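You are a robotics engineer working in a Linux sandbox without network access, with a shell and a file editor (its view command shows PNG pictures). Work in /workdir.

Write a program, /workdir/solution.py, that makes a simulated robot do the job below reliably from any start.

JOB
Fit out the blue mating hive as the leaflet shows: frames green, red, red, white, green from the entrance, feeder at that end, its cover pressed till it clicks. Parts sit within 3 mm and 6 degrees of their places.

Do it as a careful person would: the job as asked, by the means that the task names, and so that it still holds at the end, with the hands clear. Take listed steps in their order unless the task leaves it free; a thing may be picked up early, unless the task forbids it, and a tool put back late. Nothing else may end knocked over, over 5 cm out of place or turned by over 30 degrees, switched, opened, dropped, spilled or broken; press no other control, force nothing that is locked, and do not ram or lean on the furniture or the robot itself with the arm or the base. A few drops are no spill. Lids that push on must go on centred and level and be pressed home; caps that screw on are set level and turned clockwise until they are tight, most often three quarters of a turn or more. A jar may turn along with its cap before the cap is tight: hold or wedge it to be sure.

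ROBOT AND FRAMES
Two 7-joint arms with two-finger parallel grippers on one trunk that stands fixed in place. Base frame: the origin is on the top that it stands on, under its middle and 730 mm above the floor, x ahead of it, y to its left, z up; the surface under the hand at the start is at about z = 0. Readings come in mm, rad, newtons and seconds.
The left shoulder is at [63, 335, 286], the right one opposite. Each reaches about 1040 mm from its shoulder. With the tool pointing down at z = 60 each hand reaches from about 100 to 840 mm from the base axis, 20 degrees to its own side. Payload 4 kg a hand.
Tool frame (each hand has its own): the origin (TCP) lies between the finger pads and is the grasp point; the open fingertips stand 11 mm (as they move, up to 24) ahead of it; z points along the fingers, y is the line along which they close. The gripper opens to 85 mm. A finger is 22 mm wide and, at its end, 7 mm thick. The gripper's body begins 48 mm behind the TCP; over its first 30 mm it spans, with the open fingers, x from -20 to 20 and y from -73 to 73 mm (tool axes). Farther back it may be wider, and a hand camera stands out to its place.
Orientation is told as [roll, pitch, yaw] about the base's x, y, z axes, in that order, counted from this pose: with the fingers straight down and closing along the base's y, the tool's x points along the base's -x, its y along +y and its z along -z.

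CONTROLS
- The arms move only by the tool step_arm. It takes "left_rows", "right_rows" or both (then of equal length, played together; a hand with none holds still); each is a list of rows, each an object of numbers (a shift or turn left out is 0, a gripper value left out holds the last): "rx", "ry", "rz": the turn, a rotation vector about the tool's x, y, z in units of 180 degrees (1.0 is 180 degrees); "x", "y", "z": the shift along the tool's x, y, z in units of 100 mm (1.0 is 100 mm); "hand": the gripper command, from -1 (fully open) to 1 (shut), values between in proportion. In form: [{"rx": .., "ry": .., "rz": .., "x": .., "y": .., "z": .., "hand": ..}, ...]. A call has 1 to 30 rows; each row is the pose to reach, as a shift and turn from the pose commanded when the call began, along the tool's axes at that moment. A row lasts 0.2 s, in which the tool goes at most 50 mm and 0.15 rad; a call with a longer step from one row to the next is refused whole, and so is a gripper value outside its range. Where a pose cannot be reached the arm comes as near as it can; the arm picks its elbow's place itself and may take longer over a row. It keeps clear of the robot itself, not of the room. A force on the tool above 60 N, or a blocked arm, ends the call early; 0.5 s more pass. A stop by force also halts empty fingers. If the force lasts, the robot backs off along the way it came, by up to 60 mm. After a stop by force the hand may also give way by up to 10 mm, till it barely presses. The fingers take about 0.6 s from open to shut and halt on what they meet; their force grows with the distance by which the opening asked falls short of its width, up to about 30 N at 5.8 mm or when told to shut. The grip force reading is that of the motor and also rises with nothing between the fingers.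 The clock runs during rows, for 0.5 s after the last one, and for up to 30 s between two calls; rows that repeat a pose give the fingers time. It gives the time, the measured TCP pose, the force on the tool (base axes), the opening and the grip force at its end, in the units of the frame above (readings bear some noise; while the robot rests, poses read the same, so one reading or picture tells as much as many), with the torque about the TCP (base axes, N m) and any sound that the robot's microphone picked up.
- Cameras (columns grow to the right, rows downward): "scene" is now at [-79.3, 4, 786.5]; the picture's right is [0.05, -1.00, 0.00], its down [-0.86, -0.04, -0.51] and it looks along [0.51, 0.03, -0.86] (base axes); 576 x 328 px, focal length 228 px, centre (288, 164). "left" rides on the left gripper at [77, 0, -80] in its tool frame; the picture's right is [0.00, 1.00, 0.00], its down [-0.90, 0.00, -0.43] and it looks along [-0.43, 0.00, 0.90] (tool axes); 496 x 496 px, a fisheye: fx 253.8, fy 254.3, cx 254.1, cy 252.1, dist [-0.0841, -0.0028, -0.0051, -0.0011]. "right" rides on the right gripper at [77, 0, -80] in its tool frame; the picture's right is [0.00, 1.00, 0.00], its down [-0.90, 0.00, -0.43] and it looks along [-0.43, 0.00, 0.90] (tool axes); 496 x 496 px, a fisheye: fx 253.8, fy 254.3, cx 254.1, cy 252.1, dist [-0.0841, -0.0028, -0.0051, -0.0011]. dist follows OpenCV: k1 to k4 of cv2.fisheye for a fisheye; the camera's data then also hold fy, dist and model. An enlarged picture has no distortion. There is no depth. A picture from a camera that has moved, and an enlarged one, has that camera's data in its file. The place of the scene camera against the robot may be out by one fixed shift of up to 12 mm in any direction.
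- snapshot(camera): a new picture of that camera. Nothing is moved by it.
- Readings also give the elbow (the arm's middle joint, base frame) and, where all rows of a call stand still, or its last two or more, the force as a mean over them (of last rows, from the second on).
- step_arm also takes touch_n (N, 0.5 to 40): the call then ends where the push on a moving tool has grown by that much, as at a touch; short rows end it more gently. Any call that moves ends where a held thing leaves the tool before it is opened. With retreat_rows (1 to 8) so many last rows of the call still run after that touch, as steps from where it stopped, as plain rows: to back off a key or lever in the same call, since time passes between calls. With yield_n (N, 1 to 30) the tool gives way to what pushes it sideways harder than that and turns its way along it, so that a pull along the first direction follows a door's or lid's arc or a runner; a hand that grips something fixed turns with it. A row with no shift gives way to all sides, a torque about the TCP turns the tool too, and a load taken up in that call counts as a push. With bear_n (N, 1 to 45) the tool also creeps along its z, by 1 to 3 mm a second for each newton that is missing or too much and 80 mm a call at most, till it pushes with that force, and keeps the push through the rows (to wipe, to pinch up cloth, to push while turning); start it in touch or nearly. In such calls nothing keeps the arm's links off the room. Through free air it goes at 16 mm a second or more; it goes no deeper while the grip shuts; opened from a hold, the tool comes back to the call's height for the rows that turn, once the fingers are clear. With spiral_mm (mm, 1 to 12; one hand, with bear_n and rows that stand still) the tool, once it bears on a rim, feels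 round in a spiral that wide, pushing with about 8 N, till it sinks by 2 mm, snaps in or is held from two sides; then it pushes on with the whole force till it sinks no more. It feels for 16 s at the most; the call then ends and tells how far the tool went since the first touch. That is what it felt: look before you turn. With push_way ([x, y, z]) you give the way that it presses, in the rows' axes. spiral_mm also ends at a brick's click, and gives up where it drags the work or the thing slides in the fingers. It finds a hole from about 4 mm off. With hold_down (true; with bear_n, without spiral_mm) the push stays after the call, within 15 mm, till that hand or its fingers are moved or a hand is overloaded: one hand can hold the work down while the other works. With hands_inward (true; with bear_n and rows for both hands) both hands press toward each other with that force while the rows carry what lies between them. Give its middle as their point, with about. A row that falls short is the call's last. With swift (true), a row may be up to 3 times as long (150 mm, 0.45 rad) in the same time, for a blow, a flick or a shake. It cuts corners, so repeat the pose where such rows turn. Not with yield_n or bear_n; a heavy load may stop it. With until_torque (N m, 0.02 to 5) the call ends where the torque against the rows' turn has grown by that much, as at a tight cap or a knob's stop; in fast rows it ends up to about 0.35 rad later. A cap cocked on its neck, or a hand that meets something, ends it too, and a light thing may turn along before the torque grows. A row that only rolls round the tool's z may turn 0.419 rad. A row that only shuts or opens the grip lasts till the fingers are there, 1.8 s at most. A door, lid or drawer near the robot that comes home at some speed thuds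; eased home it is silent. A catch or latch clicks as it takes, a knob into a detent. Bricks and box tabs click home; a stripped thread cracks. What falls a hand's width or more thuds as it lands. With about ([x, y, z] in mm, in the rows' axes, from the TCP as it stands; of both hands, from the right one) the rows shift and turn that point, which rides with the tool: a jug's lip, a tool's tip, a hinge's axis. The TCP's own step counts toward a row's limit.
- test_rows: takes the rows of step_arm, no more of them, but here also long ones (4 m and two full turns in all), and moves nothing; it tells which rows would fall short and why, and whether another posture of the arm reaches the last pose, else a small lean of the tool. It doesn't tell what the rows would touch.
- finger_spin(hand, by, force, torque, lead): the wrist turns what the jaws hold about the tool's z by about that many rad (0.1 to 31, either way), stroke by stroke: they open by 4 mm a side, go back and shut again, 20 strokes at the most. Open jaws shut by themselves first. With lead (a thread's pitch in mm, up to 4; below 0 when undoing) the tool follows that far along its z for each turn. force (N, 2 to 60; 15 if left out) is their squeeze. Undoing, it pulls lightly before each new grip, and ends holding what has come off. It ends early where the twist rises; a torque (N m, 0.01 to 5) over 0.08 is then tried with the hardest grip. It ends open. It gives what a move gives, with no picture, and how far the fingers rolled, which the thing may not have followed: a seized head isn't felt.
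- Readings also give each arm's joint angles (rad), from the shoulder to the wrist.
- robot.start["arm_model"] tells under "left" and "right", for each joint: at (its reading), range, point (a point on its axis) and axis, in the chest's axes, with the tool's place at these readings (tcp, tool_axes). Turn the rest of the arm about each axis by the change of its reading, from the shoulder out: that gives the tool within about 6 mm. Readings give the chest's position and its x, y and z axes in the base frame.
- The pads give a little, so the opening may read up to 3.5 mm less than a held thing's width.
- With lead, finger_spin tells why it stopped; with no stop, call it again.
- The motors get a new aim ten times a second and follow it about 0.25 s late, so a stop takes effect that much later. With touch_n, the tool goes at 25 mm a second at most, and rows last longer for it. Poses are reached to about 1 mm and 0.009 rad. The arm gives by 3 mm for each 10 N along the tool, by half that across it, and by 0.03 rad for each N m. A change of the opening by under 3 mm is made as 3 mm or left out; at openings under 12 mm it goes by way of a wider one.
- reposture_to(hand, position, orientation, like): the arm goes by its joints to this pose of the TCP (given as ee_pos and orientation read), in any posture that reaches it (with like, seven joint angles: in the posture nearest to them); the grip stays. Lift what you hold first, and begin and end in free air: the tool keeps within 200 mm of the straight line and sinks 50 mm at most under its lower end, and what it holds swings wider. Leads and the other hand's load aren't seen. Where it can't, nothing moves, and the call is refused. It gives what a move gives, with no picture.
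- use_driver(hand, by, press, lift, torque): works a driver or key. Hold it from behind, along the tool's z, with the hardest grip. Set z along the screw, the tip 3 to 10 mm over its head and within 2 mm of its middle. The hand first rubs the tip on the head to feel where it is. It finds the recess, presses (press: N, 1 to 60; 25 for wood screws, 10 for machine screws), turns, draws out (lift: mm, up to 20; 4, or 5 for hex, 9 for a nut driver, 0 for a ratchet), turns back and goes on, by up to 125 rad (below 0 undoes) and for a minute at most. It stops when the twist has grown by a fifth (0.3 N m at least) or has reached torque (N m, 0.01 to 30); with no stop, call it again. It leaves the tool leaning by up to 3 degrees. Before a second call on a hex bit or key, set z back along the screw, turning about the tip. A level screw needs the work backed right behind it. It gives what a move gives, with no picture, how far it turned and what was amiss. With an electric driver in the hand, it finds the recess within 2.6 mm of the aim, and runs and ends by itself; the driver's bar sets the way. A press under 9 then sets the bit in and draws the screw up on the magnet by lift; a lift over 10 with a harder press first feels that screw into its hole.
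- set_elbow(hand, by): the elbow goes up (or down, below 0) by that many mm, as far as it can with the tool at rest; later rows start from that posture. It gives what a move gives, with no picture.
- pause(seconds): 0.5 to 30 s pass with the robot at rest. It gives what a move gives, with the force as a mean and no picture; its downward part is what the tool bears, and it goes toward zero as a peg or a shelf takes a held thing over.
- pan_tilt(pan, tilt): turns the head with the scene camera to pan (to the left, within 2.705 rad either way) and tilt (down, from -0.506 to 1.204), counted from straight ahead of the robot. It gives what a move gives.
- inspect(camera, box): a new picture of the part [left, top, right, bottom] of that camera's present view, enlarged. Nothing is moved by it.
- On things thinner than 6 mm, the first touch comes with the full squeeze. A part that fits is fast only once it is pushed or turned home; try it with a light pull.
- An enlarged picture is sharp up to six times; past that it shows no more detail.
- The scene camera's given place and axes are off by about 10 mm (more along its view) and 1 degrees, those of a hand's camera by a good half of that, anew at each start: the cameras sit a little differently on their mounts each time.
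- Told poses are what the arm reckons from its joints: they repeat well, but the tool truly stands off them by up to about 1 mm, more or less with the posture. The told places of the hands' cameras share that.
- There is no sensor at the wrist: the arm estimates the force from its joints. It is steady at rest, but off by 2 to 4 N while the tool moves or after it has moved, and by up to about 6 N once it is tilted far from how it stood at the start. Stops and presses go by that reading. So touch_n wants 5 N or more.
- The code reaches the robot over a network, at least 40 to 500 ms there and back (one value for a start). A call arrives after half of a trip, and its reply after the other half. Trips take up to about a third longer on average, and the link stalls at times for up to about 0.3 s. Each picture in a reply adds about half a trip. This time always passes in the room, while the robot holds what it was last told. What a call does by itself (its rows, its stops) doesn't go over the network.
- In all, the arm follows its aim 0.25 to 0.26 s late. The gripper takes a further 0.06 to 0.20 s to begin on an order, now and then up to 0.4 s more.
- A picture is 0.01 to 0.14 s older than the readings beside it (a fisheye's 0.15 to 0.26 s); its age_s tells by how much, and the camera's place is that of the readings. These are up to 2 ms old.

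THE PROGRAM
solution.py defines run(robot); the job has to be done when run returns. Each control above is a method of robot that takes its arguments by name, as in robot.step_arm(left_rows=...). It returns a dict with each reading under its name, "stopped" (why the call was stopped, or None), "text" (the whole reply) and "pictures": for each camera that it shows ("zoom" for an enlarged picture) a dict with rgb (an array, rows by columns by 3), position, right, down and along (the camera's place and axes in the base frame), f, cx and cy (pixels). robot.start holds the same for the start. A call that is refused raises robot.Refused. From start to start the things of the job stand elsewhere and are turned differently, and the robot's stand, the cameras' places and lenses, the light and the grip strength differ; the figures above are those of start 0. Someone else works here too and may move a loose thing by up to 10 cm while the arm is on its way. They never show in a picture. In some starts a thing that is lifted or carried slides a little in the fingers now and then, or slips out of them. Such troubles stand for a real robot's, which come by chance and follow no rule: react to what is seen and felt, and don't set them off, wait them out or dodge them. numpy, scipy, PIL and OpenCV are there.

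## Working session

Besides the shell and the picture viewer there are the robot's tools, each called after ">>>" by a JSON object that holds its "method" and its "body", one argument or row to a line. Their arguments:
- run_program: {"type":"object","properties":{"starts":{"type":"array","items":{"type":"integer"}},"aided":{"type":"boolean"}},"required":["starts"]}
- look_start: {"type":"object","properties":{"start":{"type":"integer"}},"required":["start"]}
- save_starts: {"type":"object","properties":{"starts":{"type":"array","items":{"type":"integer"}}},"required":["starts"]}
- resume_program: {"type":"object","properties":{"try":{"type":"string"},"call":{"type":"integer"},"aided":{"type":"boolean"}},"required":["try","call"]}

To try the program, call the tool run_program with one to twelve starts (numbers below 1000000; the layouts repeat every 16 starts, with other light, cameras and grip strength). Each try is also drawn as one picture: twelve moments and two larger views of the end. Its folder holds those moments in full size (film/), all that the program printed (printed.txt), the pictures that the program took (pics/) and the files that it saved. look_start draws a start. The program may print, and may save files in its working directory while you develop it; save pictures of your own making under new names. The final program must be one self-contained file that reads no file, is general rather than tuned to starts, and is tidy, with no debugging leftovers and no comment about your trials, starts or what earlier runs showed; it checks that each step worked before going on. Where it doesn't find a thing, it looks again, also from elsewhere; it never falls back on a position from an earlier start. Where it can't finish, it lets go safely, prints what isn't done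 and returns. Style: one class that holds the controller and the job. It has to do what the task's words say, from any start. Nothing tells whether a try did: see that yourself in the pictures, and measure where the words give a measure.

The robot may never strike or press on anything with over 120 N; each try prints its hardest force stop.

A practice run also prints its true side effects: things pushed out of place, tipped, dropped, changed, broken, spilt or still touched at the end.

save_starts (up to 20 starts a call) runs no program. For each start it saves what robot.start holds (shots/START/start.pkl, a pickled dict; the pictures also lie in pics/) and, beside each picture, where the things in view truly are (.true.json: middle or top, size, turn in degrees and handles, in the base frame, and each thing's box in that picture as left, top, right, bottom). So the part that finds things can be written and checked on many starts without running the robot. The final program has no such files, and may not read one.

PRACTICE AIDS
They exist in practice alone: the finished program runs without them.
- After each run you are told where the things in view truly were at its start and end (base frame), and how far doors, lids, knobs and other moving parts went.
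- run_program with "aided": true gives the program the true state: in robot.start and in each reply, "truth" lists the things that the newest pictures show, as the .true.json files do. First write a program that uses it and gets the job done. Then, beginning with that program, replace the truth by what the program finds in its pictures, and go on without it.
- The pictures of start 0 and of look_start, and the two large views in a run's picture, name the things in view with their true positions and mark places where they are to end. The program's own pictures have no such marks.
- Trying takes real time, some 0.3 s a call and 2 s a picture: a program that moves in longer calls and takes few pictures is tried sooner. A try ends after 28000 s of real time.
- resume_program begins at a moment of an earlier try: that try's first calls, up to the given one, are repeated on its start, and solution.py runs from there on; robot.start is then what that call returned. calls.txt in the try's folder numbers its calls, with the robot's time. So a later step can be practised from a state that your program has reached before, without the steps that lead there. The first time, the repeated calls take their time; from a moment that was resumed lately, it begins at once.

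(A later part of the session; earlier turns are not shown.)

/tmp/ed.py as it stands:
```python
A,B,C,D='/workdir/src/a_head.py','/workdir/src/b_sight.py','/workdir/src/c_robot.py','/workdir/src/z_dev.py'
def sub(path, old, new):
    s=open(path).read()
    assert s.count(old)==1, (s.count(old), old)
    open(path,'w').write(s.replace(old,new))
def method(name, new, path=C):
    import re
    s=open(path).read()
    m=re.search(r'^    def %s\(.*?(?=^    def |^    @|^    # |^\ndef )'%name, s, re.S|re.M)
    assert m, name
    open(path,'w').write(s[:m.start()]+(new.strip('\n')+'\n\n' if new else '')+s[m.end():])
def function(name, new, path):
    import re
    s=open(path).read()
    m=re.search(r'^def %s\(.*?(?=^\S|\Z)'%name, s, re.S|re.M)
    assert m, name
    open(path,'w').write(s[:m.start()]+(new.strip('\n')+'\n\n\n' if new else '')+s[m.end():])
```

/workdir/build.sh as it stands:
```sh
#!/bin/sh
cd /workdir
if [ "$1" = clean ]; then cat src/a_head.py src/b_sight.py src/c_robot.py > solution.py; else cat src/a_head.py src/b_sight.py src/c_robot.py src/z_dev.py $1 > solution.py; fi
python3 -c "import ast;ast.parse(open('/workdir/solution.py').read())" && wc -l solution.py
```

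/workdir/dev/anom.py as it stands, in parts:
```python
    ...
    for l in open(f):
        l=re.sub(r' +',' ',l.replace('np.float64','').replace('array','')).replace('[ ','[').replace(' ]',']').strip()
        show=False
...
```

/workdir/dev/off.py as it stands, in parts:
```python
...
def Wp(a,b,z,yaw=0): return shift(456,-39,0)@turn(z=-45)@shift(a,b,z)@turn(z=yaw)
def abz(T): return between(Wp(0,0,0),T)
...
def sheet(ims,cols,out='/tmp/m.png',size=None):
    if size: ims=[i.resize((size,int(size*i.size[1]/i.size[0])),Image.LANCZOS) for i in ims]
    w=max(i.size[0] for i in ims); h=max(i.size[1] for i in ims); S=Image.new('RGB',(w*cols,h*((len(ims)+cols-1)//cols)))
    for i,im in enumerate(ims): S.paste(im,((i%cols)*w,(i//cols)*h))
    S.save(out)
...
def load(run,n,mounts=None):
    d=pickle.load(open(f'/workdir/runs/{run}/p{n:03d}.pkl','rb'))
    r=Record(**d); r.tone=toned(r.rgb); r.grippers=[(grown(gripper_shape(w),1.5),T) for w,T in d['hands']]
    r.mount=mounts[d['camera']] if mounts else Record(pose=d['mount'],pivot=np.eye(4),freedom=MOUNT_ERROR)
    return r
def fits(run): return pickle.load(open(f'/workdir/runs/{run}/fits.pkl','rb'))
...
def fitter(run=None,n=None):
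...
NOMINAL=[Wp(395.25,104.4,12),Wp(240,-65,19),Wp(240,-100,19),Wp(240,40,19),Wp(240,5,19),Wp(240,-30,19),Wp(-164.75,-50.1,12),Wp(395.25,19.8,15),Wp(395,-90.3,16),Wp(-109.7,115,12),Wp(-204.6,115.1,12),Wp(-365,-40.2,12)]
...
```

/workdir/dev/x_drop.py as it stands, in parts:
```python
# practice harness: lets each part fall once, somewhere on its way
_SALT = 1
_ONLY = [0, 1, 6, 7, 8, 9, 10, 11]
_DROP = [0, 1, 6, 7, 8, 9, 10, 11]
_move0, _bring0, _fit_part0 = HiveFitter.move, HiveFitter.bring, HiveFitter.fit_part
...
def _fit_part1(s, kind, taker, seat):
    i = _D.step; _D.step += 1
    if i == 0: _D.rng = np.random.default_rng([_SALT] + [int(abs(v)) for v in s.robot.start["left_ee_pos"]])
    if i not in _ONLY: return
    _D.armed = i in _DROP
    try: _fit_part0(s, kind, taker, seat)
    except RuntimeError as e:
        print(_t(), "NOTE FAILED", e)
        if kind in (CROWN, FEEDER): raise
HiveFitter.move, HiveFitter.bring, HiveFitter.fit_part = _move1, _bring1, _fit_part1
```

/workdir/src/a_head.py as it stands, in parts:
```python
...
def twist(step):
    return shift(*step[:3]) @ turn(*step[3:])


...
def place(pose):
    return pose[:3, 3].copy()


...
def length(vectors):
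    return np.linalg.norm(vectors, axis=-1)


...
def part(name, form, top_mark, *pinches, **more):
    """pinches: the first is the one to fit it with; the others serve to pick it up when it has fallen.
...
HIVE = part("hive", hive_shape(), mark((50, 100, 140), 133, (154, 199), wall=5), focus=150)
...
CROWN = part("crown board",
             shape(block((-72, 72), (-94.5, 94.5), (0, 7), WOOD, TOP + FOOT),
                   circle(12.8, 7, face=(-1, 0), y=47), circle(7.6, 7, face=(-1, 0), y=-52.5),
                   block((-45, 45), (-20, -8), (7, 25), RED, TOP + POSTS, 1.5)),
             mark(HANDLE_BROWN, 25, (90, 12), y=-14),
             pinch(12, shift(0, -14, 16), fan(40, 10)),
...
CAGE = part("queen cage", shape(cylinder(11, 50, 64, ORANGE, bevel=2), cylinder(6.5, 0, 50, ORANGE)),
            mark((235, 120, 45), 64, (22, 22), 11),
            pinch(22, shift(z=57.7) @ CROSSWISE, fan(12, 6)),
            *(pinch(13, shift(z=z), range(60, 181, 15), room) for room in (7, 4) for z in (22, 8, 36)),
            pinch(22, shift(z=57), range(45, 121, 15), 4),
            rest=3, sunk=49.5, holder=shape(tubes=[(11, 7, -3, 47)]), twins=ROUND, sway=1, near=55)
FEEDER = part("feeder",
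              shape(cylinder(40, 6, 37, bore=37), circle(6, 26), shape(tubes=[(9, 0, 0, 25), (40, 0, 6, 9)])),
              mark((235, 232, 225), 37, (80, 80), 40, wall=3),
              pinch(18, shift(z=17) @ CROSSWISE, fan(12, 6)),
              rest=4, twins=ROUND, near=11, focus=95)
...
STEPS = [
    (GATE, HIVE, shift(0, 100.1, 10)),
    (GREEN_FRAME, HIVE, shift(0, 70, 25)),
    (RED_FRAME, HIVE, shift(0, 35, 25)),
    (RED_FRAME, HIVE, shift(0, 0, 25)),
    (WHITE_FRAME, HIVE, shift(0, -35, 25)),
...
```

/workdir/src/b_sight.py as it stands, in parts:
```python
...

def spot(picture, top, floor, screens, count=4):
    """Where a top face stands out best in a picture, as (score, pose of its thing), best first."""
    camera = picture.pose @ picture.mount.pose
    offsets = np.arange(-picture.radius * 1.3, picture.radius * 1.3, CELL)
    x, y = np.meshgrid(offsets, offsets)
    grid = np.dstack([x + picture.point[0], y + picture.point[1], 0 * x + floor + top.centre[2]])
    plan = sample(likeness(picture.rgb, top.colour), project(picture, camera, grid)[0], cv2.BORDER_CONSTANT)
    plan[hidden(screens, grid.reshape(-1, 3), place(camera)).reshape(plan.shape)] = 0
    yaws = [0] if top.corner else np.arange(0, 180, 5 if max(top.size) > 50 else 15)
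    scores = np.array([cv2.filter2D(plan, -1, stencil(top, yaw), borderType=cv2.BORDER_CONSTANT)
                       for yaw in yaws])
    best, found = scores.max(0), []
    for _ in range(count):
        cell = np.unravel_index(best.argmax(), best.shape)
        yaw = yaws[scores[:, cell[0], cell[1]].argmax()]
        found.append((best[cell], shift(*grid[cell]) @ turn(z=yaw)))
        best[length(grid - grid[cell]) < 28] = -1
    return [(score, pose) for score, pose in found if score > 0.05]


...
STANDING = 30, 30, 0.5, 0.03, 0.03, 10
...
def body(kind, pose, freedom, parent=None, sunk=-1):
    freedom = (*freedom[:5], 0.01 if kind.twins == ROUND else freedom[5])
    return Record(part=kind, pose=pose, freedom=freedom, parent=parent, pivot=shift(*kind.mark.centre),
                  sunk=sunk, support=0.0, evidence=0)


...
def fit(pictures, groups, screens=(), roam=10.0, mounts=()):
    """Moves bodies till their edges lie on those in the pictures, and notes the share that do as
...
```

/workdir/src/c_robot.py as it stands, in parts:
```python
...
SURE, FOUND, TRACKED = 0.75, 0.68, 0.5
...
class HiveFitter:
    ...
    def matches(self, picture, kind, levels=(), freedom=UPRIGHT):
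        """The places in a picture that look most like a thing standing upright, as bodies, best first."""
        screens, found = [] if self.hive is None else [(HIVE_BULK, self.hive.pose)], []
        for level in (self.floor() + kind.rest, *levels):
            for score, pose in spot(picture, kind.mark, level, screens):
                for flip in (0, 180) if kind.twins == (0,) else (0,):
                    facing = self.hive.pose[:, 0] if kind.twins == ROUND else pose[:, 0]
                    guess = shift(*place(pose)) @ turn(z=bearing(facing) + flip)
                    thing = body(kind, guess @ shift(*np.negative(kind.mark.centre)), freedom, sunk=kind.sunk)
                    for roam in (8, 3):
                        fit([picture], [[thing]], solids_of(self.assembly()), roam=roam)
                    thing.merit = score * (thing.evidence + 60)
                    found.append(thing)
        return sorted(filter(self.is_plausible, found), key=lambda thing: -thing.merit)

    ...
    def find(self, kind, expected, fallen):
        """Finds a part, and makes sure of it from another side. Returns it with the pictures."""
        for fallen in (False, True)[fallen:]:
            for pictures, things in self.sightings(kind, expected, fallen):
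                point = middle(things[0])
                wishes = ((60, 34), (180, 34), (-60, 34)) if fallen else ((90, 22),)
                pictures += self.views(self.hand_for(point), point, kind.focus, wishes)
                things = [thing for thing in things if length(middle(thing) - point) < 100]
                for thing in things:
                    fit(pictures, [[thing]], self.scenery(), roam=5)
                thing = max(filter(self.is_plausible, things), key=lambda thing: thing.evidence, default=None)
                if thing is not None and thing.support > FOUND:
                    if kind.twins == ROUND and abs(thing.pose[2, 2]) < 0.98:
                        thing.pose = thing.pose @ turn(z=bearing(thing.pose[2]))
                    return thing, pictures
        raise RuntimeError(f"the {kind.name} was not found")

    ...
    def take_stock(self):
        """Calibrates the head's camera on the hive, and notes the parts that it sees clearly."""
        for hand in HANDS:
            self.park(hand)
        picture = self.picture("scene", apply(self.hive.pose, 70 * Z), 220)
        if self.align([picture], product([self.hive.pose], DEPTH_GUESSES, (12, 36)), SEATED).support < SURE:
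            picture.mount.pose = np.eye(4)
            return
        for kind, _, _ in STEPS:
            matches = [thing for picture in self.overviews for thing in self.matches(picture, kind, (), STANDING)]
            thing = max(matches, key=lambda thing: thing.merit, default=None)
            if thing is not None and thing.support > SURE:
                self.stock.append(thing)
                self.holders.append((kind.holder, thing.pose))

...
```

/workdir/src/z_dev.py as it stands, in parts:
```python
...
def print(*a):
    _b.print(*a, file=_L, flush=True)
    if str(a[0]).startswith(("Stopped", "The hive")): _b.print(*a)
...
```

>>> {"method": "run_program", "body": {
  "starts": [25,27,3,13,21,22,23,28,29,30]
}}

```text
start 25: the program crashed; ended at 116 s after 35 calls; force stops 0; side effects: none; picture: runs/017_start25/film.png
truly, at the start (base frame, mm): entrance gate middle [819.0, -234.0, 57.0], turned 135.0 degrees; foundation frame middle [580.0, -254.0, 69.0], turned 135.0 degrees; brood frame middle [654.0, -180.0, 69.0], turned 135.0 degrees; brood frame middle [555.0, -279.0, 69.0], turned 135.0 degrees; honey store frame middle [629.0, -205.0, 69.0], turned 135.0 degrees; foundation frame middle [605.0, -230.0, 69.0], turned 135.0 degrees; crown board middle [304.0, 43.0, 25.0], turned 135.0 degrees; queen cage middle [750.0, -304.0, 47.0], turned 135.0 degrees; syrup feeder middle [672.0, -382.0, 35.0], turned 135.0 degrees; bee guard middle [460.0, 120.0, 25.0], turned 135.0 degrees; hive roof middle [170.0, 191.0, 64.0], turned 135.0 degrees; feeder cover middle [392.0, 188.0, 22.0], turned 135.0 degrees; hive leaflet middle [443.0, -518.0, 133.0], turned 137.0 degrees; mating hive middle [460.0, -77.0, 79.0], turned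 135.0 degrees; hive board middle [456.0, -39.0, 60.0], turned 135.0 degrees
truly, at the end (base frame, mm): entrance gate middle [819.0, -234.0, 57.0], turned 135.0 degrees; foundation frame middle [580.0, -254.0, 69.0], turned 135.0 degrees; brood frame middle [654.0, -180.0, 69.0], turned 135.0 degrees; brood frame middle [555.0, -279.0, 69.0], turned 135.0 degrees; honey store frame middle [629.0, -205.0, 69.0], turned 135.0 degrees; foundation frame middle [605.0, -230.0, 69.0], turned 135.0 degrees; crown board middle [304.0, 43.0, 25.0], turned 135.0 degrees; queen cage middle [750.0, -304.0, 47.0], turned 135.0 degrees; syrup feeder middle [672.0, -382.0, 35.0], turned 135.0 degrees; bee guard middle [460.0, 120.0, 25.0], turned 135.0 degrees; hive roof middle [170.0, 191.0, 64.0], turned 135.0 degrees; feeder cover middle [392.0, 188.0, 22.0], turned 135.0 degrees; hive leaflet middle [443.0, -518.0, 133.0], turned 137.0 degrees
Traceback (most recent call last):
  File "solution.py", line 1590, in run
    HiveFitter(robot).work()
    ~~~~~~~~~~~~~~~~~~~~~~^^
  File "solution.py", line 1487, in work
    self.fit_part(kind, next(thing for thing in self.assembly() if thing.part is taker), seat)
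                        ~~~~^^^^^^^^^^^^^^^^^^^^^^^^^^^^^^^^^^^^^^^^^^^^^^^^^^^^^^^^^^^
StopIteration

start 27: the program crashed; ended at 120 s after 35 calls; force stops 0; side effects: none; picture: runs/017_start27/film.png
truly, at the start (base frame, mm): entrance gate middle [819.0, -234.0, 57.0], turned 135.0 degrees; foundation frame middle [580.0, -254.0, 69.0], turned 135.0 degrees; brood frame middle [654.0, -180.0, 69.0], turned 135.0 degrees; brood frame middle [555.0, -279.0, 69.0], turned 135.0 degrees; honey store frame middle [629.0, -205.0, 69.0], turned 135.0 degrees; foundation frame middle [605.0, -230.0, 69.0], turned 135.0 degrees; crown board middle [304.0, 43.0, 25.0], turned 135.0 degrees; queen cage middle [750.0, -304.0, 47.0], turned 135.0 degrees; syrup feeder middle [672.0, -382.0, 35.0], turned 135.0 degrees; bee guard middle [460.0, 120.0, 25.0], turned 135.0 degrees; hive roof middle [170.0, 191.0, 64.0], turned 135.0 degrees; feeder cover middle [392.0, 188.0, 22.0], turned 135.0 degrees; hive leaflet middle [397.0, -506.0, 133.0], turned 140.0 degrees; mating hive middle [460.0, -77.0, 79.0], turned 135.0 degrees; hive board middle [456.0, -39.0, 60.0], turned 135.0 degrees
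truly, at the end (base frame, mm): entrance gate middle [819.0, -234.0, 57.0], turned 135.0 degrees; foundation frame middle [580.0, -254.0, 69.0], turned 135.0 degrees; brood frame middle [654.0, -180.0, 69.0], turned 135.0 degrees; brood frame middle [555.0, -279.0, 69.0], turned 135.0 degrees; honey store frame middle [629.0, -205.0, 69.0], turned 135.0 degrees; foundation frame middle [605.0, -230.0, 69.0], turned 135.0 degrees; crown board middle [304.0, 43.0, 25.0], turned 135.0 degrees; queen cage middle [750.0, -304.0, 47.0], turned 135.0 degrees; syrup feeder middle [672.0, -382.0, 35.0], turned 135.0 degrees; bee guard middle [460.0, 120.0, 25.0], turned 135.0 degrees; hive roof middle [170.0, 191.0, 64.0], turned 135.0 degrees; feeder cover middle [392.0, 188.0, 22.0], turned 135.0 degrees; hive leaflet middle [397.0, -506.0, 133.0], turned 140.0 degrees
Traceback (most recent call last):
  File "solution.py", line 1590, in run
    HiveFitter(robot).work()
    ~~~~~~~~~~~~~~~~~~~~~~^^
  File "solution.py", line 1487, in work
    self.fit_part(kind, next(thing for thing in self.assembly() if thing.part is taker), seat)
                        ~~~~^^^^^^^^^^^^^^^^^^^^^^^^^^^^^^^^^^^^^^^^^^^^^^^^^^^^^^^^^^^
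StopIteration

start 3: the program crashed; ended at 110 s after 35 calls; force stops 0; side effects: none; picture: runs/017_start3/film.png
truly, at the start (base frame, mm): entrance gate middle [819.0, -234.0, 57.0], turned 135.0 degrees; foundation frame middle [580.0, -254.0, 69.0], turned 135.0 degrees; brood frame middle [654.0, -180.0, 69.0], turned 135.0 degrees; brood frame middle [555.0, -279.0, 69.0], turned 135.0 degrees; honey store frame middle [629.0, -205.0, 69.0], turned 135.0 degrees; foundation frame middle [605.0, -230.0, 69.0], turned 135.0 degrees; crown board middle [304.0, 43.0, 25.0], turned 135.0 degrees; queen cage middle [750.0, -304.0, 47.0], turned 135.0 degrees; syrup feeder middle [672.0, -382.0, 35.0], turned 135.0 degrees; bee guard middle [460.0, 120.0, 25.0], turned 135.0 degrees; hive roof middle [170.0, 191.0, 64.0], turned 135.0 degrees; feeder cover middle [392.0, 188.0, 22.0], turned 135.0 degrees; mating hive middle [460.0, -77.0, 79.0], turned 135.0 degrees; hive board middle [456.0, -39.0, 60.0], turned 135.0 degrees; hive leaflet middle [332.0, -417.0, 133.0], turned 153.0 degrees
truly, at the end (base frame, mm): entrance gate middle [819.0, -234.0, 57.0], turned 135.0 degrees; foundation frame middle [580.0, -254.0, 69.0], turned 135.0 degrees; brood frame middle [654.0, -180.0, 69.0], turned 135.0 degrees; brood frame middle [555.0, -279.0, 69.0], turned 135.0 degrees; honey store frame middle [629.0, -205.0, 69.0], turned 135.0 degrees; foundation frame middle [605.0, -230.0, 69.0], turned 135.0 degrees; crown board middle [304.0, 43.0, 25.0], turned 135.0 degrees; queen cage middle [750.0, -304.0, 47.0], turned 135.0 degrees; syrup feeder middle [672.0, -382.0, 35.0], turned 135.0 degrees; bee guard middle [460.0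, 120.0, 25.0], turned 135.0 degrees; hive roof middle [170.0, 191.0, 64.0], turned 135.0 degrees; feeder cover middle [392.0, 188.0, 22.0], turned 135.0 degrees; hive leaflet middle [332.0, -417.0, 133.0], turned 153.0 degrees
Traceback (most recent call last):
  File "solution.py", line 1590, in run
    HiveFitter(robot).work()
    ~~~~~~~~~~~~~~~~~~~~~~^^
  File "solution.py", line 1487, in work
    self.fit_part(kind, next(thing for thing in self.assembly() if thing.part is taker), seat)
                        ~~~~^^^^^^^^^^^^^^^^^^^^^^^^^^^^^^^^^^^^^^^^^^^^^^^^^^^^^^^^^^^
StopIteration

start 13: the program crashed; ended at 118 s after 35 calls; force stops 0; side effects: none; picture: runs/017_start13/film.png
truly, at the start (base frame, mm): entrance gate middle [819.0, -234.0, 57.0], turned 135.0 degrees; foundation frame middle [580.0, -254.0, 69.0], turned 135.0 degrees; brood frame middle [654.0, -180.0, 69.0], turned 135.0 degrees; brood frame middle [555.0, -279.0, 69.0], turned 135.0 degrees; honey store frame middle [629.0, -205.0, 69.0], turned 135.0 degrees; foundation frame middle [605.0, -230.0, 69.0], turned 135.0 degrees; crown board middle [304.0, 43.0, 25.0], turned 135.0 degrees; queen cage middle [750.0, -304.0, 47.0], turned 135.0 degrees; syrup feeder middle [672.0, -382.0, 35.0], turned 135.0 degrees; bee guard middle [460.0, 120.0, 25.0], turned 135.0 degrees; hive roof middle [170.0, 191.0, 64.0], turned 135.0 degrees; feeder cover middle [392.0, 188.0, 22.0], turned 135.0 degrees; mating hive middle [460.0, -77.0, 79.0], turned 135.0 degrees; hive leaflet middle [507.0, -497.0, 133.0], turned 136.0 degrees; hive board middle [456.0, -39.0, 60.0], turned 135.0 degrees
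truly, at the end (base frame, mm): entrance gate middle [819.0, -234.0, 57.0], turned 135.0 degrees; foundation frame middle [580.0, -254.0, 69.0], turned 135.0 degrees; brood frame middle [654.0, -180.0, 69.0], turned 135.0 degrees; brood frame middle [555.0, -279.0, 69.0], turned 135.0 degrees; honey store frame middle [629.0, -205.0, 69.0], turned 135.0 degrees; foundation frame middle [605.0, -230.0, 69.0], turned 135.0 degrees; crown board middle [304.0, 43.0, 25.0], turned 135.0 degrees; queen cage middle [750.0, -304.0, 47.0], turned 135.0 degrees; syrup feeder middle [672.0, -382.0, 35.0], turned 135.0 degrees; bee guard middle [460.0, 120.0, 25.0], turned 135.0 degrees; hive roof middle [170.0, 191.0, 64.0], turned 135.0 degrees; feeder cover middle [392.0, 188.0, 22.0], turned 135.0 degrees; hive leaflet middle [507.0, -497.0, 133.0], turned 136.0 degrees
Traceback (most recent call last):
  File "solution.py", line 1590, in run
    HiveFitter(robot).work()
    ~~~~~~~~~~~~~~~~~~~~~~^^
  File "solution.py", line 1487, in work
    self.fit_part(kind, next(thing for thing in self.assembly() if thing.part is taker), seat)
                        ~~~~^^^^^^^^^^^^^^^^^^^^^^^^^^^^^^^^^^^^^^^^^^^^^^^^^^^^^^^^^^^
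StopIteration

start 21: the program crashed; ended at 109 s after 35 calls; force stops 0; side effects: none; picture: runs/017_start21/film.png
truly, at the start (base frame, mm): entrance gate middle [819.0, -234.0, 57.0], turned 135.0 degrees; foundation frame middle [580.0, -255.0, 69.0], turned 135.0 degrees; brood frame middle [654.0, -180.0, 69.0], turned 135.0 degrees; brood frame middle [555.0, -279.0, 69.0], turned 135.0 degrees; honey store frame middle [629.0, -205.0, 69.0], turned 135.0 degrees; foundation frame middle [605.0, -230.0, 69.0], turned 135.0 degrees; crown board middle [304.0, 42.0, 25.0], turned 135.0 degrees; queen cage middle [750.0, -304.0, 47.0], turned 135.0 degrees; syrup feeder middle [672.0, -382.0, 35.0], turned 135.0 degrees; bee guard middle [460.0, 120.0, 25.0], turned 135.0 degrees; hive roof middle [170.0, 191.0, 64.0], turned 135.0 degrees; feeder cover middle [392.0, 187.0, 22.0], turned 135.0 degrees; mating hive middle [460.0, -78.0, 79.0], turned 135.0 degrees; hive board middle [456.0, -39.0, 60.0], turned 135.0 degrees; hive leaflet middle [355.0, -499.0, 133.0], turned 147.0 degrees
truly, at the end (base frame, mm): entrance gate middle [819.0, -234.0, 57.0], turned 135.0 degrees; foundation frame middle [580.0, -255.0, 69.0], turned 135.0 degrees; brood frame middle [654.0, -180.0, 69.0], turned 135.0 degrees; brood frame middle [555.0, -279.0, 69.0], turned 135.0 degrees; honey store frame middle [629.0, -205.0, 69.0], turned 135.0 degrees; foundation frame middle [605.0, -230.0, 69.0], turned 135.0 degrees; crown board middle [304.0, 42.0, 25.0], turned 135.0 degrees; queen cage middle [750.0, -304.0, 47.0], turned 135.0 degrees; syrup feeder middle [672.0, -382.0, 35.0], turned 135.0 degrees; bee guard middle [460.0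, 120.0, 25.0], turned 135.0 degrees; hive roof middle [170.0, 191.0, 64.0], turned 135.0 degrees; feeder cover middle [392.0, 187.0, 22.0], turned 135.0 degrees; hive leaflet middle [355.0, -499.0, 133.0], turned 147.0 degrees
Traceback (most recent call last):
  File "solution.py", line 1590, in run
    HiveFitter(robot).work()
    ~~~~~~~~~~~~~~~~~~~~~~^^
  File "solution.py", line 1487, in work
    self.fit_part(kind, next(thing for thing in self.assembly() if thing.part is taker), seat)
                        ~~~~^^^^^^^^^^^^^^^^^^^^^^^^^^^^^^^^^^^^^^^^^^^^^^^^^^^^^^^^^^^
StopIteration

start 22: the program crashed; ended at 123 s after 35 calls; force stops 0; side effects: none; picture: runs/017_start22/film.png
truly, at the start (base frame, mm): entrance gate middle [819.0, -234.0, 57.0], turned 135.0 degrees; foundation frame middle [580.0, -254.0, 69.0], turned 135.0 degrees; brood frame middle [654.0, -180.0, 69.0], turned 135.0 degrees; brood frame middle [555.0, -279.0, 69.0], turned 135.0 degrees; honey store frame middle [629.0, -205.0, 69.0], turned 135.0 degrees; foundation frame middle [605.0, -230.0, 69.0], turned 135.0 degrees; crown board middle [304.0, 43.0, 25.0], turned 135.0 degrees; queen cage middle [750.0, -304.0, 47.0], turned 135.0 degrees; syrup feeder middle [672.0, -382.0, 35.0], turned 135.0 degrees; bee guard middle [460.0, 120.0, 25.0], turned 135.0 degrees; hive roof middle [170.0, 191.0, 64.0], turned 135.0 degrees; feeder cover middle [392.0, 188.0, 22.0], turned 135.0 degrees; mating hive middle [460.0, -77.0, 79.0], turned 135.0 degrees; hive leaflet middle [471.0, -485.0, 133.0], turned 136.0 degrees; hive board middle [456.0, -39.0, 60.0], turned 135.0 degrees
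truly, at the end (base frame, mm): entrance gate middle [819.0, -234.0, 57.0], turned 135.0 degrees; foundation frame middle [580.0, -254.0, 69.0], turned 135.0 degrees; brood frame middle [654.0, -180.0, 69.0], turned 135.0 degrees; brood frame middle [555.0, -279.0, 69.0], turned 135.0 degrees; honey store frame middle [629.0, -205.0, 69.0], turned 135.0 degrees; foundation frame middle [605.0, -230.0, 69.0], turned 135.0 degrees; crown board middle [304.0, 43.0, 25.0], turned 135.0 degrees; queen cage middle [750.0, -304.0, 47.0], turned 135.0 degrees; syrup feeder middle [672.0, -382.0, 35.0], turned 135.0 degrees; bee guard middle [460.0, 120.0, 25.0], turned 135.0 degrees; hive roof middle [170.0, 191.0, 64.0], turned 135.0 degrees; feeder cover middle [392.0, 188.0, 22.0], turned 135.0 degrees; hive leaflet middle [471.0, -485.0, 133.0], turned 136.0 degrees
Traceback (most recent call last):
  File "solution.py", line 1590, in run
    HiveFitter(robot).work()
    ~~~~~~~~~~~~~~~~~~~~~~^^
  File "solution.py", line 1487, in work
    self.fit_part(kind, next(thing for thing in self.assembly() if thing.part is taker), seat)
                        ~~~~^^^^^^^^^^^^^^^^^^^^^^^^^^^^^^^^^^^^^^^^^^^^^^^^^^^^^^^^^^^
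StopIteration

start 23: the program crashed; ended at 118 s after 35 calls; force stops 0; side effects: none; picture: runs/017_start23/film.png
truly, at the start (base frame, mm): entrance gate middle [819.0, -234.0, 57.0], turned 135.0 degrees; foundation frame middle [580.0, -254.0, 69.0], turned 135.0 degrees; brood frame middle [654.0, -180.0, 69.0], turned 135.0 degrees; brood frame middle [555.0, -279.0, 69.0], turned 135.0 degrees; honey store frame middle [629.0, -205.0, 69.0], turned 135.0 degrees; foundation frame middle [605.0, -230.0, 69.0], turned 135.0 degrees; crown board middle [304.0, 43.0, 25.0], turned 135.0 degrees; queen cage middle [750.0, -304.0, 47.0], turned 135.0 degrees; syrup feeder middle [672.0, -382.0, 35.0], turned 135.0 degrees; bee guard middle [460.0, 120.0, 25.0], turned 135.0 degrees; hive roof middle [170.0, 191.0, 64.0], turned 135.0 degrees; feeder cover middle [392.0, 188.0, 22.0], turned 135.0 degrees; mating hive middle [460.0, -77.0, 79.0], turned 135.0 degrees; hive board middle [456.0, -39.0, 60.0], turned 135.0 degrees; hive leaflet middle [466.0, -521.0, 133.0], turned 125.0 degrees
truly, at the end (base frame, mm): entrance gate middle [819.0, -234.0, 57.0], turned 135.0 degrees; foundation frame middle [580.0, -254.0, 69.0], turned 135.0 degrees; brood frame middle [654.0, -180.0, 69.0], turned 135.0 degrees; brood frame middle [555.0, -279.0, 69.0], turned 135.0 degrees; honey store frame middle [629.0, -205.0, 69.0], turned 135.0 degrees; foundation frame middle [605.0, -230.0, 69.0], turned 135.0 degrees; crown board middle [304.0, 43.0, 25.0], turned 135.0 degrees; queen cage middle [750.0, -304.0, 47.0], turned 135.0 degrees; syrup feeder middle [672.0, -382.0, 35.0], turned 135.0 degrees; bee guard middle [460.0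, 120.0, 25.0], turned 135.0 degrees; hive roof middle [170.0, 191.0, 64.0], turned 135.0 degrees; feeder cover middle [392.0, 188.0, 22.0], turned 135.0 degrees; hive leaflet middle [466.0, -521.0, 133.0], turned 125.0 degrees
Traceback (most recent call last):
  File "solution.py", line 1590, in run
    HiveFitter(robot).work()
    ~~~~~~~~~~~~~~~~~~~~~~^^
  File "solution.py", line 1487, in work
    self.fit_part(kind, next(thing for thing in self.assembly() if thing.part is taker), seat)
                        ~~~~^^^^^^^^^^^^^^^^^^^^^^^^^^^^^^^^^^^^^^^^^^^^^^^^^^^^^^^^^^^
StopIteration

start 28: the program crashed; ended at 109 s after 35 calls; force stops 0; side effects: none; picture: runs/017_start28/film.png
truly, at the start (base frame, mm): entrance gate middle [819.0, -234.0, 57.0], turned 135.0 degrees; foundation frame middle [580.0, -254.0, 69.0], turned 135.0 degrees; brood frame middle [654.0, -180.0, 69.0], turned 135.0 degrees; brood frame middle [555.0, -279.0, 69.0], turned 135.0 degrees; honey store frame middle [629.0, -205.0, 69.0], turned 135.0 degrees; foundation frame middle [605.0, -230.0, 69.0], turned 135.0 degrees; crown board middle [304.0, 43.0, 25.0], turned 135.0 degrees; queen cage middle [750.0, -304.0, 47.0], turned 135.0 degrees; syrup feeder middle [672.0, -382.0, 35.0], turned 135.0 degrees; bee guard middle [460.0, 120.0, 25.0], turned 135.0 degrees; hive roof middle [170.0, 191.0, 64.0], turned 135.0 degrees; feeder cover middle [392.0, 188.0, 22.0], turned 135.0 degrees; hive leaflet middle [417.0, -474.0, 133.0], turned 128.0 degrees; mating hive middle [460.0, -77.0, 79.0], turned 135.0 degrees; hive board middle [456.0, -39.0, 60.0], turned 135.0 degrees
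truly, at the end (base frame, mm): entrance gate middle [819.0, -234.0, 57.0], turned 135.0 degrees; foundation frame middle [580.0, -254.0, 69.0], turned 135.0 degrees; brood frame middle [654.0, -180.0, 69.0], turned 135.0 degrees; brood frame middle [555.0, -279.0, 69.0], turned 135.0 degrees; honey store frame middle [629.0, -205.0, 69.0], turned 135.0 degrees; foundation frame middle [605.0, -230.0, 69.0], turned 135.0 degrees; crown board middle [304.0, 43.0, 25.0], turned 135.0 degrees; queen cage middle [750.0, -304.0, 47.0], turned 135.0 degrees; syrup feeder middle [672.0, -382.0, 35.0], turned 135.0 degrees; bee guard middle [460.0, 120.0, 25.0], turned 135.0 degrees; hive roof middle [170.0, 191.0, 64.0], turned 135.0 degrees; feeder cover middle [392.0, 188.0, 22.0], turned 135.0 degrees; hive leaflet middle [417.0, -474.0, 133.0], turned 128.0 degrees
Traceback (most recent call last):
  File "solution.py", line 1590, in run
    HiveFitter(robot).work()
    ~~~~~~~~~~~~~~~~~~~~~~^^
  File "solution.py", line 1487, in work
    self.fit_part(kind, next(thing for thing in self.assembly() if thing.part is taker), seat)
                        ~~~~^^^^^^^^^^^^^^^^^^^^^^^^^^^^^^^^^^^^^^^^^^^^^^^^^^^^^^^^^^^
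StopIteration

start 29: the program crashed; ended at 109 s after 35 calls; force stops 0; side effects: none; picture: runs/017_start29/film.png
truly, at the start (base frame, mm): entrance gate middle [819.0, -234.0, 57.0], turned 135.0 degrees; foundation frame middle [580.0, -255.0, 69.0], turned 135.0 degrees; brood frame middle [654.0, -180.0, 69.0], turned 135.0 degrees; brood frame middle [555.0, -279.0, 69.0], turned 135.0 degrees; honey store frame middle [629.0, -205.0, 69.0], turned 135.0 degrees; foundation frame middle [605.0, -230.0, 69.0], turned 135.0 degrees; crown board middle [304.0, 42.0, 25.0], turned 135.0 degrees; queen cage middle [750.0, -304.0, 47.0], turned 135.0 degrees; syrup feeder middle [672.0, -382.0, 35.0], turned 135.0 degrees; bee guard middle [460.0, 120.0, 25.0], turned 135.0 degrees; hive roof middle [170.0, 191.0, 64.0], turned 135.0 degrees; feeder cover middle [392.0, 187.0, 22.0], turned 135.0 degrees; mating hive middle [460.0, -78.0, 79.0], turned 135.0 degrees; hive leaflet middle [507.0, -498.0, 133.0], turned 135.0 degrees; hive board middle [456.0, -39.0, 60.0], turned 135.0 degrees
truly, at the end (base frame, mm): entrance gate middle [819.0, -234.0, 57.0], turned 135.0 degrees; foundation frame middle [580.0, -255.0, 69.0], turned 135.0 degrees; brood frame middle [654.0, -180.0, 69.0], turned 135.0 degrees; brood frame middle [555.0, -279.0, 69.0], turned 135.0 degrees; honey store frame middle [629.0, -205.0, 69.0], turned 135.0 degrees; foundation frame middle [605.0, -230.0, 69.0], turned 135.0 degrees; crown board middle [304.0, 42.0, 25.0], turned 135.0 degrees; queen cage middle [750.0, -304.0, 47.0], turned 135.0 degrees; syrup feeder middle [672.0, -382.0, 35.0], turned 135.0 degrees; bee guard middle [460.0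, 120.0, 25.0], turned 135.0 degrees; hive roof middle [170.0, 191.0, 64.0], turned 135.0 degrees; feeder cover middle [392.0, 187.0, 22.0], turned 135.0 degrees; hive leaflet middle [507.0, -498.0, 133.0], turned 135.0 degrees
Traceback (most recent call last):
  File "solution.py", line 1590, in run
    HiveFitter(robot).work()
    ~~~~~~~~~~~~~~~~~~~~~~^^
  File "solution.py", line 1487, in work
    self.fit_part(kind, next(thing for thing in self.assembly() if thing.part is taker), seat)
                        ~~~~^^^^^^^^^^^^^^^^^^^^^^^^^^^^^^^^^^^^^^^^^^^^^^^^^^^^^^^^^^^
StopIteration

start 30: the program crashed; ended at 111 s after 35 calls; force stops 0; side effects: none; picture: runs/017_start30/film.png
truly, at the start (base frame, mm): entrance gate middle [819.0, -234.0, 57.0], turned 135.0 degrees; foundation frame middle [580.0, -254.0, 69.0], turned 135.0 degrees; brood frame middle [654.0, -180.0, 69.0], turned 135.0 degrees; brood frame middle [555.0, -279.0, 69.0], turned 135.0 degrees; honey store frame middle [629.0, -205.0, 69.0], turned 135.0 degrees; foundation frame middle [605.0, -230.0, 69.0], turned 135.0 degrees; crown board middle [304.0, 43.0, 25.0], turned 135.0 degrees; queen cage middle [750.0, -304.0, 47.0], turned 135.0 degrees; syrup feeder middle [672.0, -382.0, 35.0], turned 135.0 degrees; bee guard middle [460.0, 120.0, 25.0], turned 135.0 degrees; hive roof middle [170.0, 191.0, 64.0], turned 135.0 degrees; feeder cover middle [392.0, 188.0, 22.0], turned 135.0 degrees; mating hive middle [460.0, -77.0, 79.0], turned 135.0 degrees; hive leaflet middle [373.0, -513.0, 133.0], turned 146.0 degrees; hive board middle [456.0, -39.0, 60.0], turned 135.0 degrees
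truly, at the end (base frame, mm): entrance gate middle [819.0, -234.0, 57.0], turned 135.0 degrees; foundation frame middle [580.0, -254.0, 69.0], turned 135.0 degrees; brood frame middle [654.0, -180.0, 69.0], turned 135.0 degrees; brood frame middle [555.0, -279.0, 69.0], turned 135.0 degrees; honey store frame middle [629.0, -205.0, 69.0], turned 135.0 degrees; foundation frame middle [605.0, -230.0, 69.0], turned 135.0 degrees; crown board middle [304.0, 43.0, 25.0], turned 135.0 degrees; queen cage middle [750.0, -304.0, 47.0], turned 135.0 degrees; syrup feeder middle [672.0, -382.0, 35.0], turned 135.0 degrees; bee guard middle [460.0, 120.0, 25.0], turned 135.0 degrees; hive roof middle [170.0, 191.0, 64.0], turned 135.0 degrees; feeder cover middle [392.0, 188.0, 22.0], turned 135.0 degrees; hive leaflet middle [373.0, -513.0, 133.0], turned 146.0 degrees
Traceback (most recent call last):
  File "solution.py", line 1590, in run
    HiveFitter(robot).work()
    ~~~~~~~~~~~~~~~~~~~~~~^^
  File "solution.py", line 1487, in work
    self.fit_part(kind, next(thing for thing in self.assembly() if thing.part is taker), seat)
                        ~~~~^^^^^^^^^^^^^^^^^^^^^^^^^^^^^^^^^^^^^^^^^^^^^^^^^^^^^^^^^^^
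StopIteration
```

```bash
cd /workdir; for d in runs/017_*; do echo $d; grep -h "align\|calibrated" $d/log.txt | sed 's/np.float64//g; s/array//g; s/  */ /g' | awk '/calibrated/{print; next} {printf "%s %s %s | ", $3,$4,$NF} END{print ""}' | cut -c1-260; grep -h stock $d/log.txt | sed 's/np.float64//g' | python3 -c "
import sys,re
l=sys.stdin.read(); v=eval(l[l.index('['):l.rindex(']')+1]); print(len(v),[(n[:5],int(a),int(b)) for n,s,a,b,z in v if n[:3] not in ('red','whi')])"; done
```

```text
runs/017_start13
right 0.93 5 | right 0.92 1 | left 0.83 4 | left 0.83 1 | left 0.88 1 |  107.4 calibrated [ 30.91 -40.41 12.6 -0.06 -0.04 -0.35] [([ 0.62, -2.88, 3.16, 0.22, -0.2 , 0.52]), ([-1.38, 2.75, -3.09, -0.14, 0.14, 0.38])]
scene 0.99 1 | 
10 [('green', 240, -67), ('green', 240, -32), ('crown', -165, -49), ('queen', 397, 17), ('bee g', -108, 116), ('feede', -203, 116), ('roof', -365, -38)]
runs/017_start21
right 0.91 4 | right 0.91 1 | left 0.82 4 | left 0.82 1 | left 0.87 1 |  99.5 calibrated [ 30.08 -40.11 13. -0.07 -0.01 -0.22] [([ 5.99, 2.2 , 10.58, -0.09, 0.12, 0.27]), ([ 0.24, 2.94, -9.64, -0.3 , -0.42, 0.36])]
scene 0.98 1 | 
11 [('green', 239, -31), ('green', 240, -66), ('crown', -166, -50), ('queen', 395, 19), ('feede', 394, -91), ('bee g', -110, 116), ('feede', -205, 116), ('roof', -366, -38)]
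runs/017_start22
right 0.87 4 | right 0.87 1 | left 0.82 5 | left 0.82 1 | left 0.84 1 |  111.1 calibrated [ 30.01 -39.95 11.77 -0.06 -0.03 -0.06] [([ 3.63, 3.67, -2.24, 0.63, 0.27, 0.12]), ([ 1.36, 0. , 4.32, -0.01, 0.04, 0.04])]
scene 0.95 1 | 
10 [('green', 239, -65), ('green', 239, -31), ('crown', -165, -50), ('feede', 395, -90), ('bee g', -110, 116), ('feede', -205, 115), ('roof', -366, -41)]
runs/017_start23
right 0.87 4 | right 0.87 1 | left 0.84 5 | left 0.84 1 | left 0.87 1 |  106.0 calibrated [ 29.26 -39.58 12.67 -0.03 0. 0.06] [([-4.21, -1.4 , -5.37, -0.87, -0.35, 0.55]), ([ 0.81, -1.46, -5.01, -0. , -0.2 , 0.25])]
scene 0.99 1 | 
10 [('green', 240, -29), ('green', 238, -65), ('crown', -166, -50), ('queen', 395, 21), ('bee g', -111, 115), ('feede', -206, 115), ('roof', -367, -40)]
runs/017_start25
right 0.86 4 | right 0.88 1 | left 0.83 5 | left 0.83 1 | left 0.86 1 |  103.8 calibrated [ 30.16 -39.83 12.98 -0.04 -0.03 -0.12] [([ 3.01, 6.67, 10.65, 0.16, 0.4 , -0.1 ]), ([ 0.68, -0.86, 8.05, 0.23, -0.15, 0.06])]
scene 0.98 1 | 
11 [('green', 240, -30), ('green', 239, -65), ('crown', -166, -50), ('queen', 396, 21), ('feede', 395, -90), ('bee g', -110, 116), ('feede', -205, 115), ('roof', -366, -40)]
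runs/017_start27
right 0.85 4 | right 0.86 1 | left 0.86 5 | left 0.86 1 | left 0.84 1 |  107.7 calibrated [ 29.35 -39.06 13.41 0.02 0.02 -0.41] [([ -3.11, -3.23, -14.96, -0.26, 0.34, -0.24]), ([ -0.47, 7.6 , -10.61, 0.11, 0.76, 0.52])]
scene 0.98 1 | 
10 [('green', 238, -30), ('green', 238, -65), ('crown', -166, -48), ('queen', 395, 19), ('bee g', -110, 117), ('feede', -205, 117), ('roof', -367, -38)]
runs/017_start28
right 0.75 4 | right 0.86 1 | left 0.83 4 | left 0.83 1 | left 0.84 1 |  98.7 calibrated [ 29.65 -40.55 11.44 -0.06 -0.04 0.12] [([-0.53, -0.18, 6.96, 0.39, 0.53, 0.32]), ([ 3.73, -5.13, -14.2 , -0.1 , 0.06, -0.09])]
scene 0.97 1 | 
9 [('green', 239, -65), ('green', 239, -31), ('crown', -166, -51), ('bee g', -111, 114), ('feede', -206, 114), ('roof', -366, -42)]
runs/017_start29
right 0.84 4 | right 0.87 1 | left 0.83 5 | left 0.83 1 | left 0.85 1 |  97.8 calibrated [ 30.33 -39. 12.82 -0. -0.02 -0.19] [([-4.84, 3.87, -3.29, 0.13, 0.3 , -0.15]), ([1.82, 1.01, 5.87, 0.32, 0.08, 0.29])]
scene 0.98 1 | 
9 [('green', 240, -64), ('green', 240, -30), ('crown', -165, -49), ('queen', 396, 21), ('feede', -205, 116), ('roof', -366, -38)]
runs/017_start3
right 0.89 4 | right 0.89 1 | left 0.82 5 | left 0.82 1 | left 0.86 1 |  99.2 calibrated [ 29.57 -39.35 12.24 -0.06 -0.03 0.04] [([ 6.28, 2.42, 6.41, -0.07, 0.2 , 0.36]), ([ 3.46, 5.69, 2.35, 0.68, -0.13, -0.59])]
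scene 0.99 1 | 
9 [('green', 239, -64), ('green', 239, -29), ('crown', -166, -50), ('bee g', -111, 115), ('feede', -206, 115), ('roof', -366, -40)]
runs/017_start30
right 0.90 4 | right 0.90 1 | left 0.83 4 | left 0.83 1 | left 0.87 1 |  100.9 calibrated [ 30.06 -39.38 13.44 -0.03 -0.03 -0.09] [([-0.57, -5.07, 2.49, -0.76, -0.92, 0.17]), ([-0.69, -3.57, 10.23, 0.16, 0.13, 0.23])]
scene 0.98 1 | 
11 [('green', 239, -29), ('green', 239, -64), ('crown', -165, -49), ('queen', 395, 21), ('feede', 395, -89), ('bee g', -110, 116), ('feede', -205, 116), ('roof', -366, -39)]
```

```bash
cd /workdir; cat > /tmp/t.py <<'EOF'
exec(open('/workdir/dev/off.py').read())
for r in sorted(glob.glob('runs/017_*')):
    F=fits(r[5:]); out=[]
    for name,i in (('entrance gate',0),('queen cage',7),('feeder',8),('bee guard',9)):
        c=[f['after'][0][0] for f in F if f['roam']==3 and f['after'][0][0]['name']==name]
        near=[d for d in c if length(place(d['pose'])-place(NOMINAL[i]))<12]; far=[d for d in c if length(place(d['pose'])-place(NOMINAL[i]))>=12]
        out.append('%s %.2f/%.2f'%(name[:7],max([d['support'] for d in near]+[0]),max([d['support'] for d in far]+[0])))
    print(r,out)
EOF
python3 /tmp/t.py
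```

```text
runs/017_start13 ['entranc 0.46/0.59', 'queen c 0.96/0.66', 'feeder 0.74/0.39', 'bee gua 0.97/0.45']
runs/017_start21 ['entranc 0.34/0.44', 'queen c 0.97/0.61', 'feeder 0.76/0.40', 'bee gua 0.96/0.57']
runs/017_start22 ['entranc 0.50/0.44', 'queen c 0.00/0.69', 'feeder 0.75/0.40', 'bee gua 0.94/0.54']
runs/017_start23 ['entranc 0.30/0.62', 'queen c 0.92/0.71', 'feeder 0.75/0.38', 'bee gua 0.98/0.46']
runs/017_start25 ['entranc 0.00/0.62', 'queen c 1.00/0.73', 'feeder 0.76/0.36', 'bee gua 1.00/0.50']
runs/017_start27 ['entranc 0.00/0.48', 'queen c 0.96/0.71', 'feeder 0.74/0.51', 'bee gua 0.99/0.46']
runs/017_start28 ['entranc 0.00/0.47', 'queen c 0.00/0.67', 'feeder 0.72/0.33', 'bee gua 0.97/0.42']
runs/017_start29 ['entranc 0.00/0.44', 'queen c 0.96/0.72', 'feeder 0.73/0.44', 'bee gua 0.00/0.54']
runs/017_start3 ['entranc 0.00/0.47', 'queen c 0.00/0.66', 'feeder 0.74/0.37', 'bee gua 0.98/0.61']
runs/017_start30 ['entranc 0.00/0.80', 'queen c 0.97/0.72', 'feeder 0.77/0.42', 'bee gua 0.99/0.61']
```

```bash
cd /workdir; cat > /tmp/t.py <<'EOF'
exec(open('/workdir/dev/off.py').read())
ims=[]
for r in ('017_start22','017_start28','017_start3'):
    fs=sorted(glob.glob(f'runs/{r}/p[0-9]*.pkl')); ps=[load(r,int(f[-7:-4])) for f in fs]; m=ps[-1].mount
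    l=[x for x in open(f'runs/{r}/log.txt') if 'align scene' in x][0]; v=[float(x) for x in l.split('[')[2].split(']')[0].split()]
    m.pose=twist(np.array(v))
    for p in ps:
        if p.camera=='scene' and p.radius==245 and p.point[0]>600 and p.point[1]<-100:
            p.mount=m; sp=spot(p,CAGE.mark,15,[],10); print([(round(float(s),2),abz(T)[:2].round().tolist()) for s,T in sp]); ims.append(Image.fromarray(p.rgb))
sheet(ims,3,size=500)
EOF
python3 /tmp/t.py
```

```text
[(0.48, [380.0, 12.0]), (0.31, [688.0, -144.0]), (0.3, [723.0, -126.0]), (0.29, [437.0, 184.0]), (0.24, [222.0, -31.0]), (0.24, [672.0, -71.0]), (0.21, [270.0, -31.0]), (0.19, [417.0, 138.0]), (0.19, [299.0, -30.0]), (0.18, [619.0, -160.0])]
[(0.44, [655.0, -196.0]), (0.44, [434.0, 174.0]), (0.36, [366.0, 7.0]), (0.34, [685.0, -132.0]), (0.31, [618.0, -231.0]), (0.31, [392.0, 18.0]), (0.31, [557.0, -263.0]), (0.29, [618.0, -165.0]), (0.29, [168.0, -194.0]), (0.29, [222.0, -31.0])]
[(0.48, [379.0, 13.0]), (0.35, [436.0, 187.0]), (0.27, [661.0, -95.0]), (0.25, [700.0, -147.0]), (0.25, [509.0, -264.0]), (0.23, [618.0, -212.0]), (0.21, [285.0, -68.0]), (0.21, [300.0, -29.0]), (0.19, [335.0, 82.0]), (0.19, [245.0, -68.0])]
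```

View /tmp/m.png

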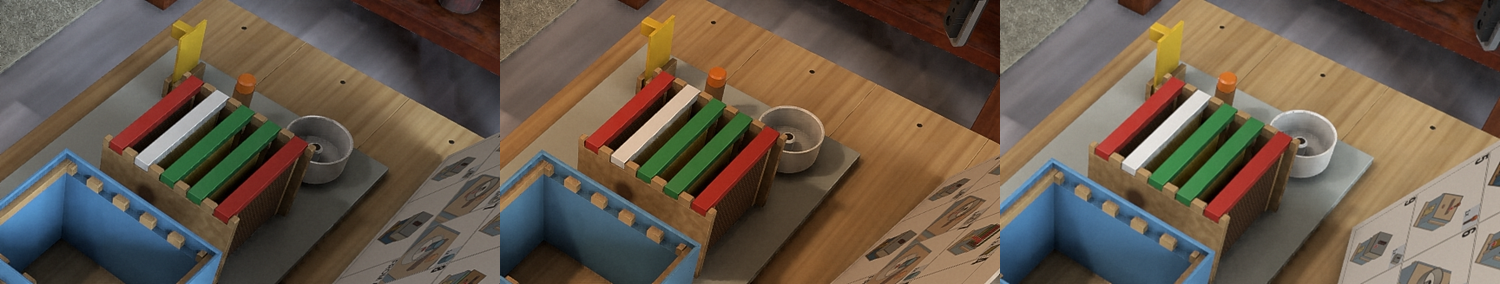

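```bash
cd /workdir; sed -i 's/                    for roam in (8, 3):\n//' src/c_robot.py; python3 - <<'EOF'
exec(open('/tmp/ed.py').read())
sub(C,'''                    for roam in (8, 3):
                        fit([picture]''','''                    for roam in (14, 3):
                        fit([picture]''')
sub(C,'''            if thing is not None and thing.support > SURE:
                self.stock''','''            if thing is not None and thing.support > FOUND:
                self.stock''')
EOF
cat > dev/t3.py <<'EOF'
exec(open('/workdir/dev/off.py').read())
for r in sorted(glob.glob('runs/017_*')):
    r=r[5:]; fs=sorted(glob.glob(f'runs/{r}/p[0-9]*.pkl')); s=fitter(); ps=[load(r,int(f[-7:-4]),s.mounts) for f in fs]
    l=[x for x in open(f'runs/{r}/log.txt') if 'calibrated' in x][0]; v=[float(x) for x in l.split('[')[1].split(']')[0].split()]
    s.hive=body(HIVE,Wp(0,0,0)@twist(np.array(v)),STANDING); s.overviews=[p for p in ps if p.camera=='scene' and p.radius==245]
    s.park=lambda h:0; s.picture=lambda *a: ps[-1]
    s.take_stock()
    err=[(t.part.name,round(float(t.support),2),min(round(float(length(place(t.pose)-place(T)))) for (k,_,_),T in zip(STEPS,NOMINAL) if k is t.part)) for t in s.stock]
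    print(r,len(err),[e for e in err if e[1]<.85 or e[2]>3],'missing',{k.name for k,_,_ in STEPS}-{e[0] for e in err})
EOF
python3 dev/t3.py
```

```text
017_start13 11 [('feeder', 0.74, 3)] missing {'entrance gate'}
017_start21 11 [('feeder', 0.76, 2)] missing {'entrance gate'}
017_start22 10 [('feeder', 0.75, 0)] missing {'entrance gate', 'queen cage'}
017_start23 11 [('feeder', 0.75, 1)] missing {'entrance gate'}
017_start25 11 [('feeder', 0.76, 1)] missing {'entrance gate'}
017_start27 11 [('feeder', 0.75, 2)] missing {'entrance gate'}
017_start28 10 [('feeder', 0.73, 1)] missing {'entrance gate', 'queen cage'}
017_start29 11 [('feeder', 0.73, 1)] missing {'entrance gate'}
017_start3 10 [('feeder', 0.75, 1)] missing {'entrance gate', 'queen cage'}
017_start30 11 [('feeder', 0.77, 2)] missing {'entrance gate'}
```

```bash
cd /workdir; python3 - <<'EOF'
exec(open('/tmp/ed.py').read())
sub(B,'best[length(grid - grid[cell]) < 28] = -1','best[length(grid - grid[cell]) < min(28, 0.6 * max(top.size))] = -1')
sub(B,'def spot(picture, top, floor, screens, count=4):','def spot(picture, top, floor, screens, count=6):')
EOF
time python3 dev/t3.py
```

```text
017_start13 11 [('feeder', 0.74, 3)] missing {'entrance gate'}
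017_start21 11 [('feeder', 0.76, 2)] missing {'entrance gate'}
017_start22 11 [('feeder', 0.75, 0)] missing {'entrance gate'}
017_start23 11 [('feeder', 0.75, 1)] missing {'entrance gate'}
017_start25 11 [('feeder', 0.76, 1)] missing {'entrance gate'}
017_start27 11 [('feeder', 0.75, 2)] missing {'entrance gate'}
017_start28 11 [('feeder', 0.73, 1)] missing {'entrance gate'}
017_start29 11 [('feeder', 0.73, 1)] missing {'entrance gate'}
017_start3 11 [('feeder', 0.75, 1)] missing {'entrance gate'}
017_start30 11 [('feeder', 0.77, 2)] missing {'entrance gate'}
real	6m55.580s
user	7m52.920s
sys	0m1.602s
```

```bash
cd /workdir; python3 - <<'EOF'
exec(open('/tmp/ed.py').read())
P='/workdir/dev/x_drop.py'
sub(P,'''    if i not in _ONLY: return
''','''    if i > max(_ONLY): raise RuntimeError("harness done")
    if i not in _ONLY: return
''')
sub(P,'''        if kind in (CROWN, FEEDER): raise
''','''        if kind in (CROWN, FEEDER): raise
    if i == max(_ONLY): raise RuntimeError("harness done")
''')
sub(P,'_ONLY = [0, 1, 6, 7, 8, 9, 10, 11]','_ONLY = [0, 6, 7]')
sub(P,'_DROP = [0, 1, 6, 7, 8, 9, 10, 11]','_DROP = [0, 7]')
sub(P,'_SALT = 1','_SALT = 2')
EOF
./build.sh dev/x_drop.py
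```

```text
1633 solution.py
```

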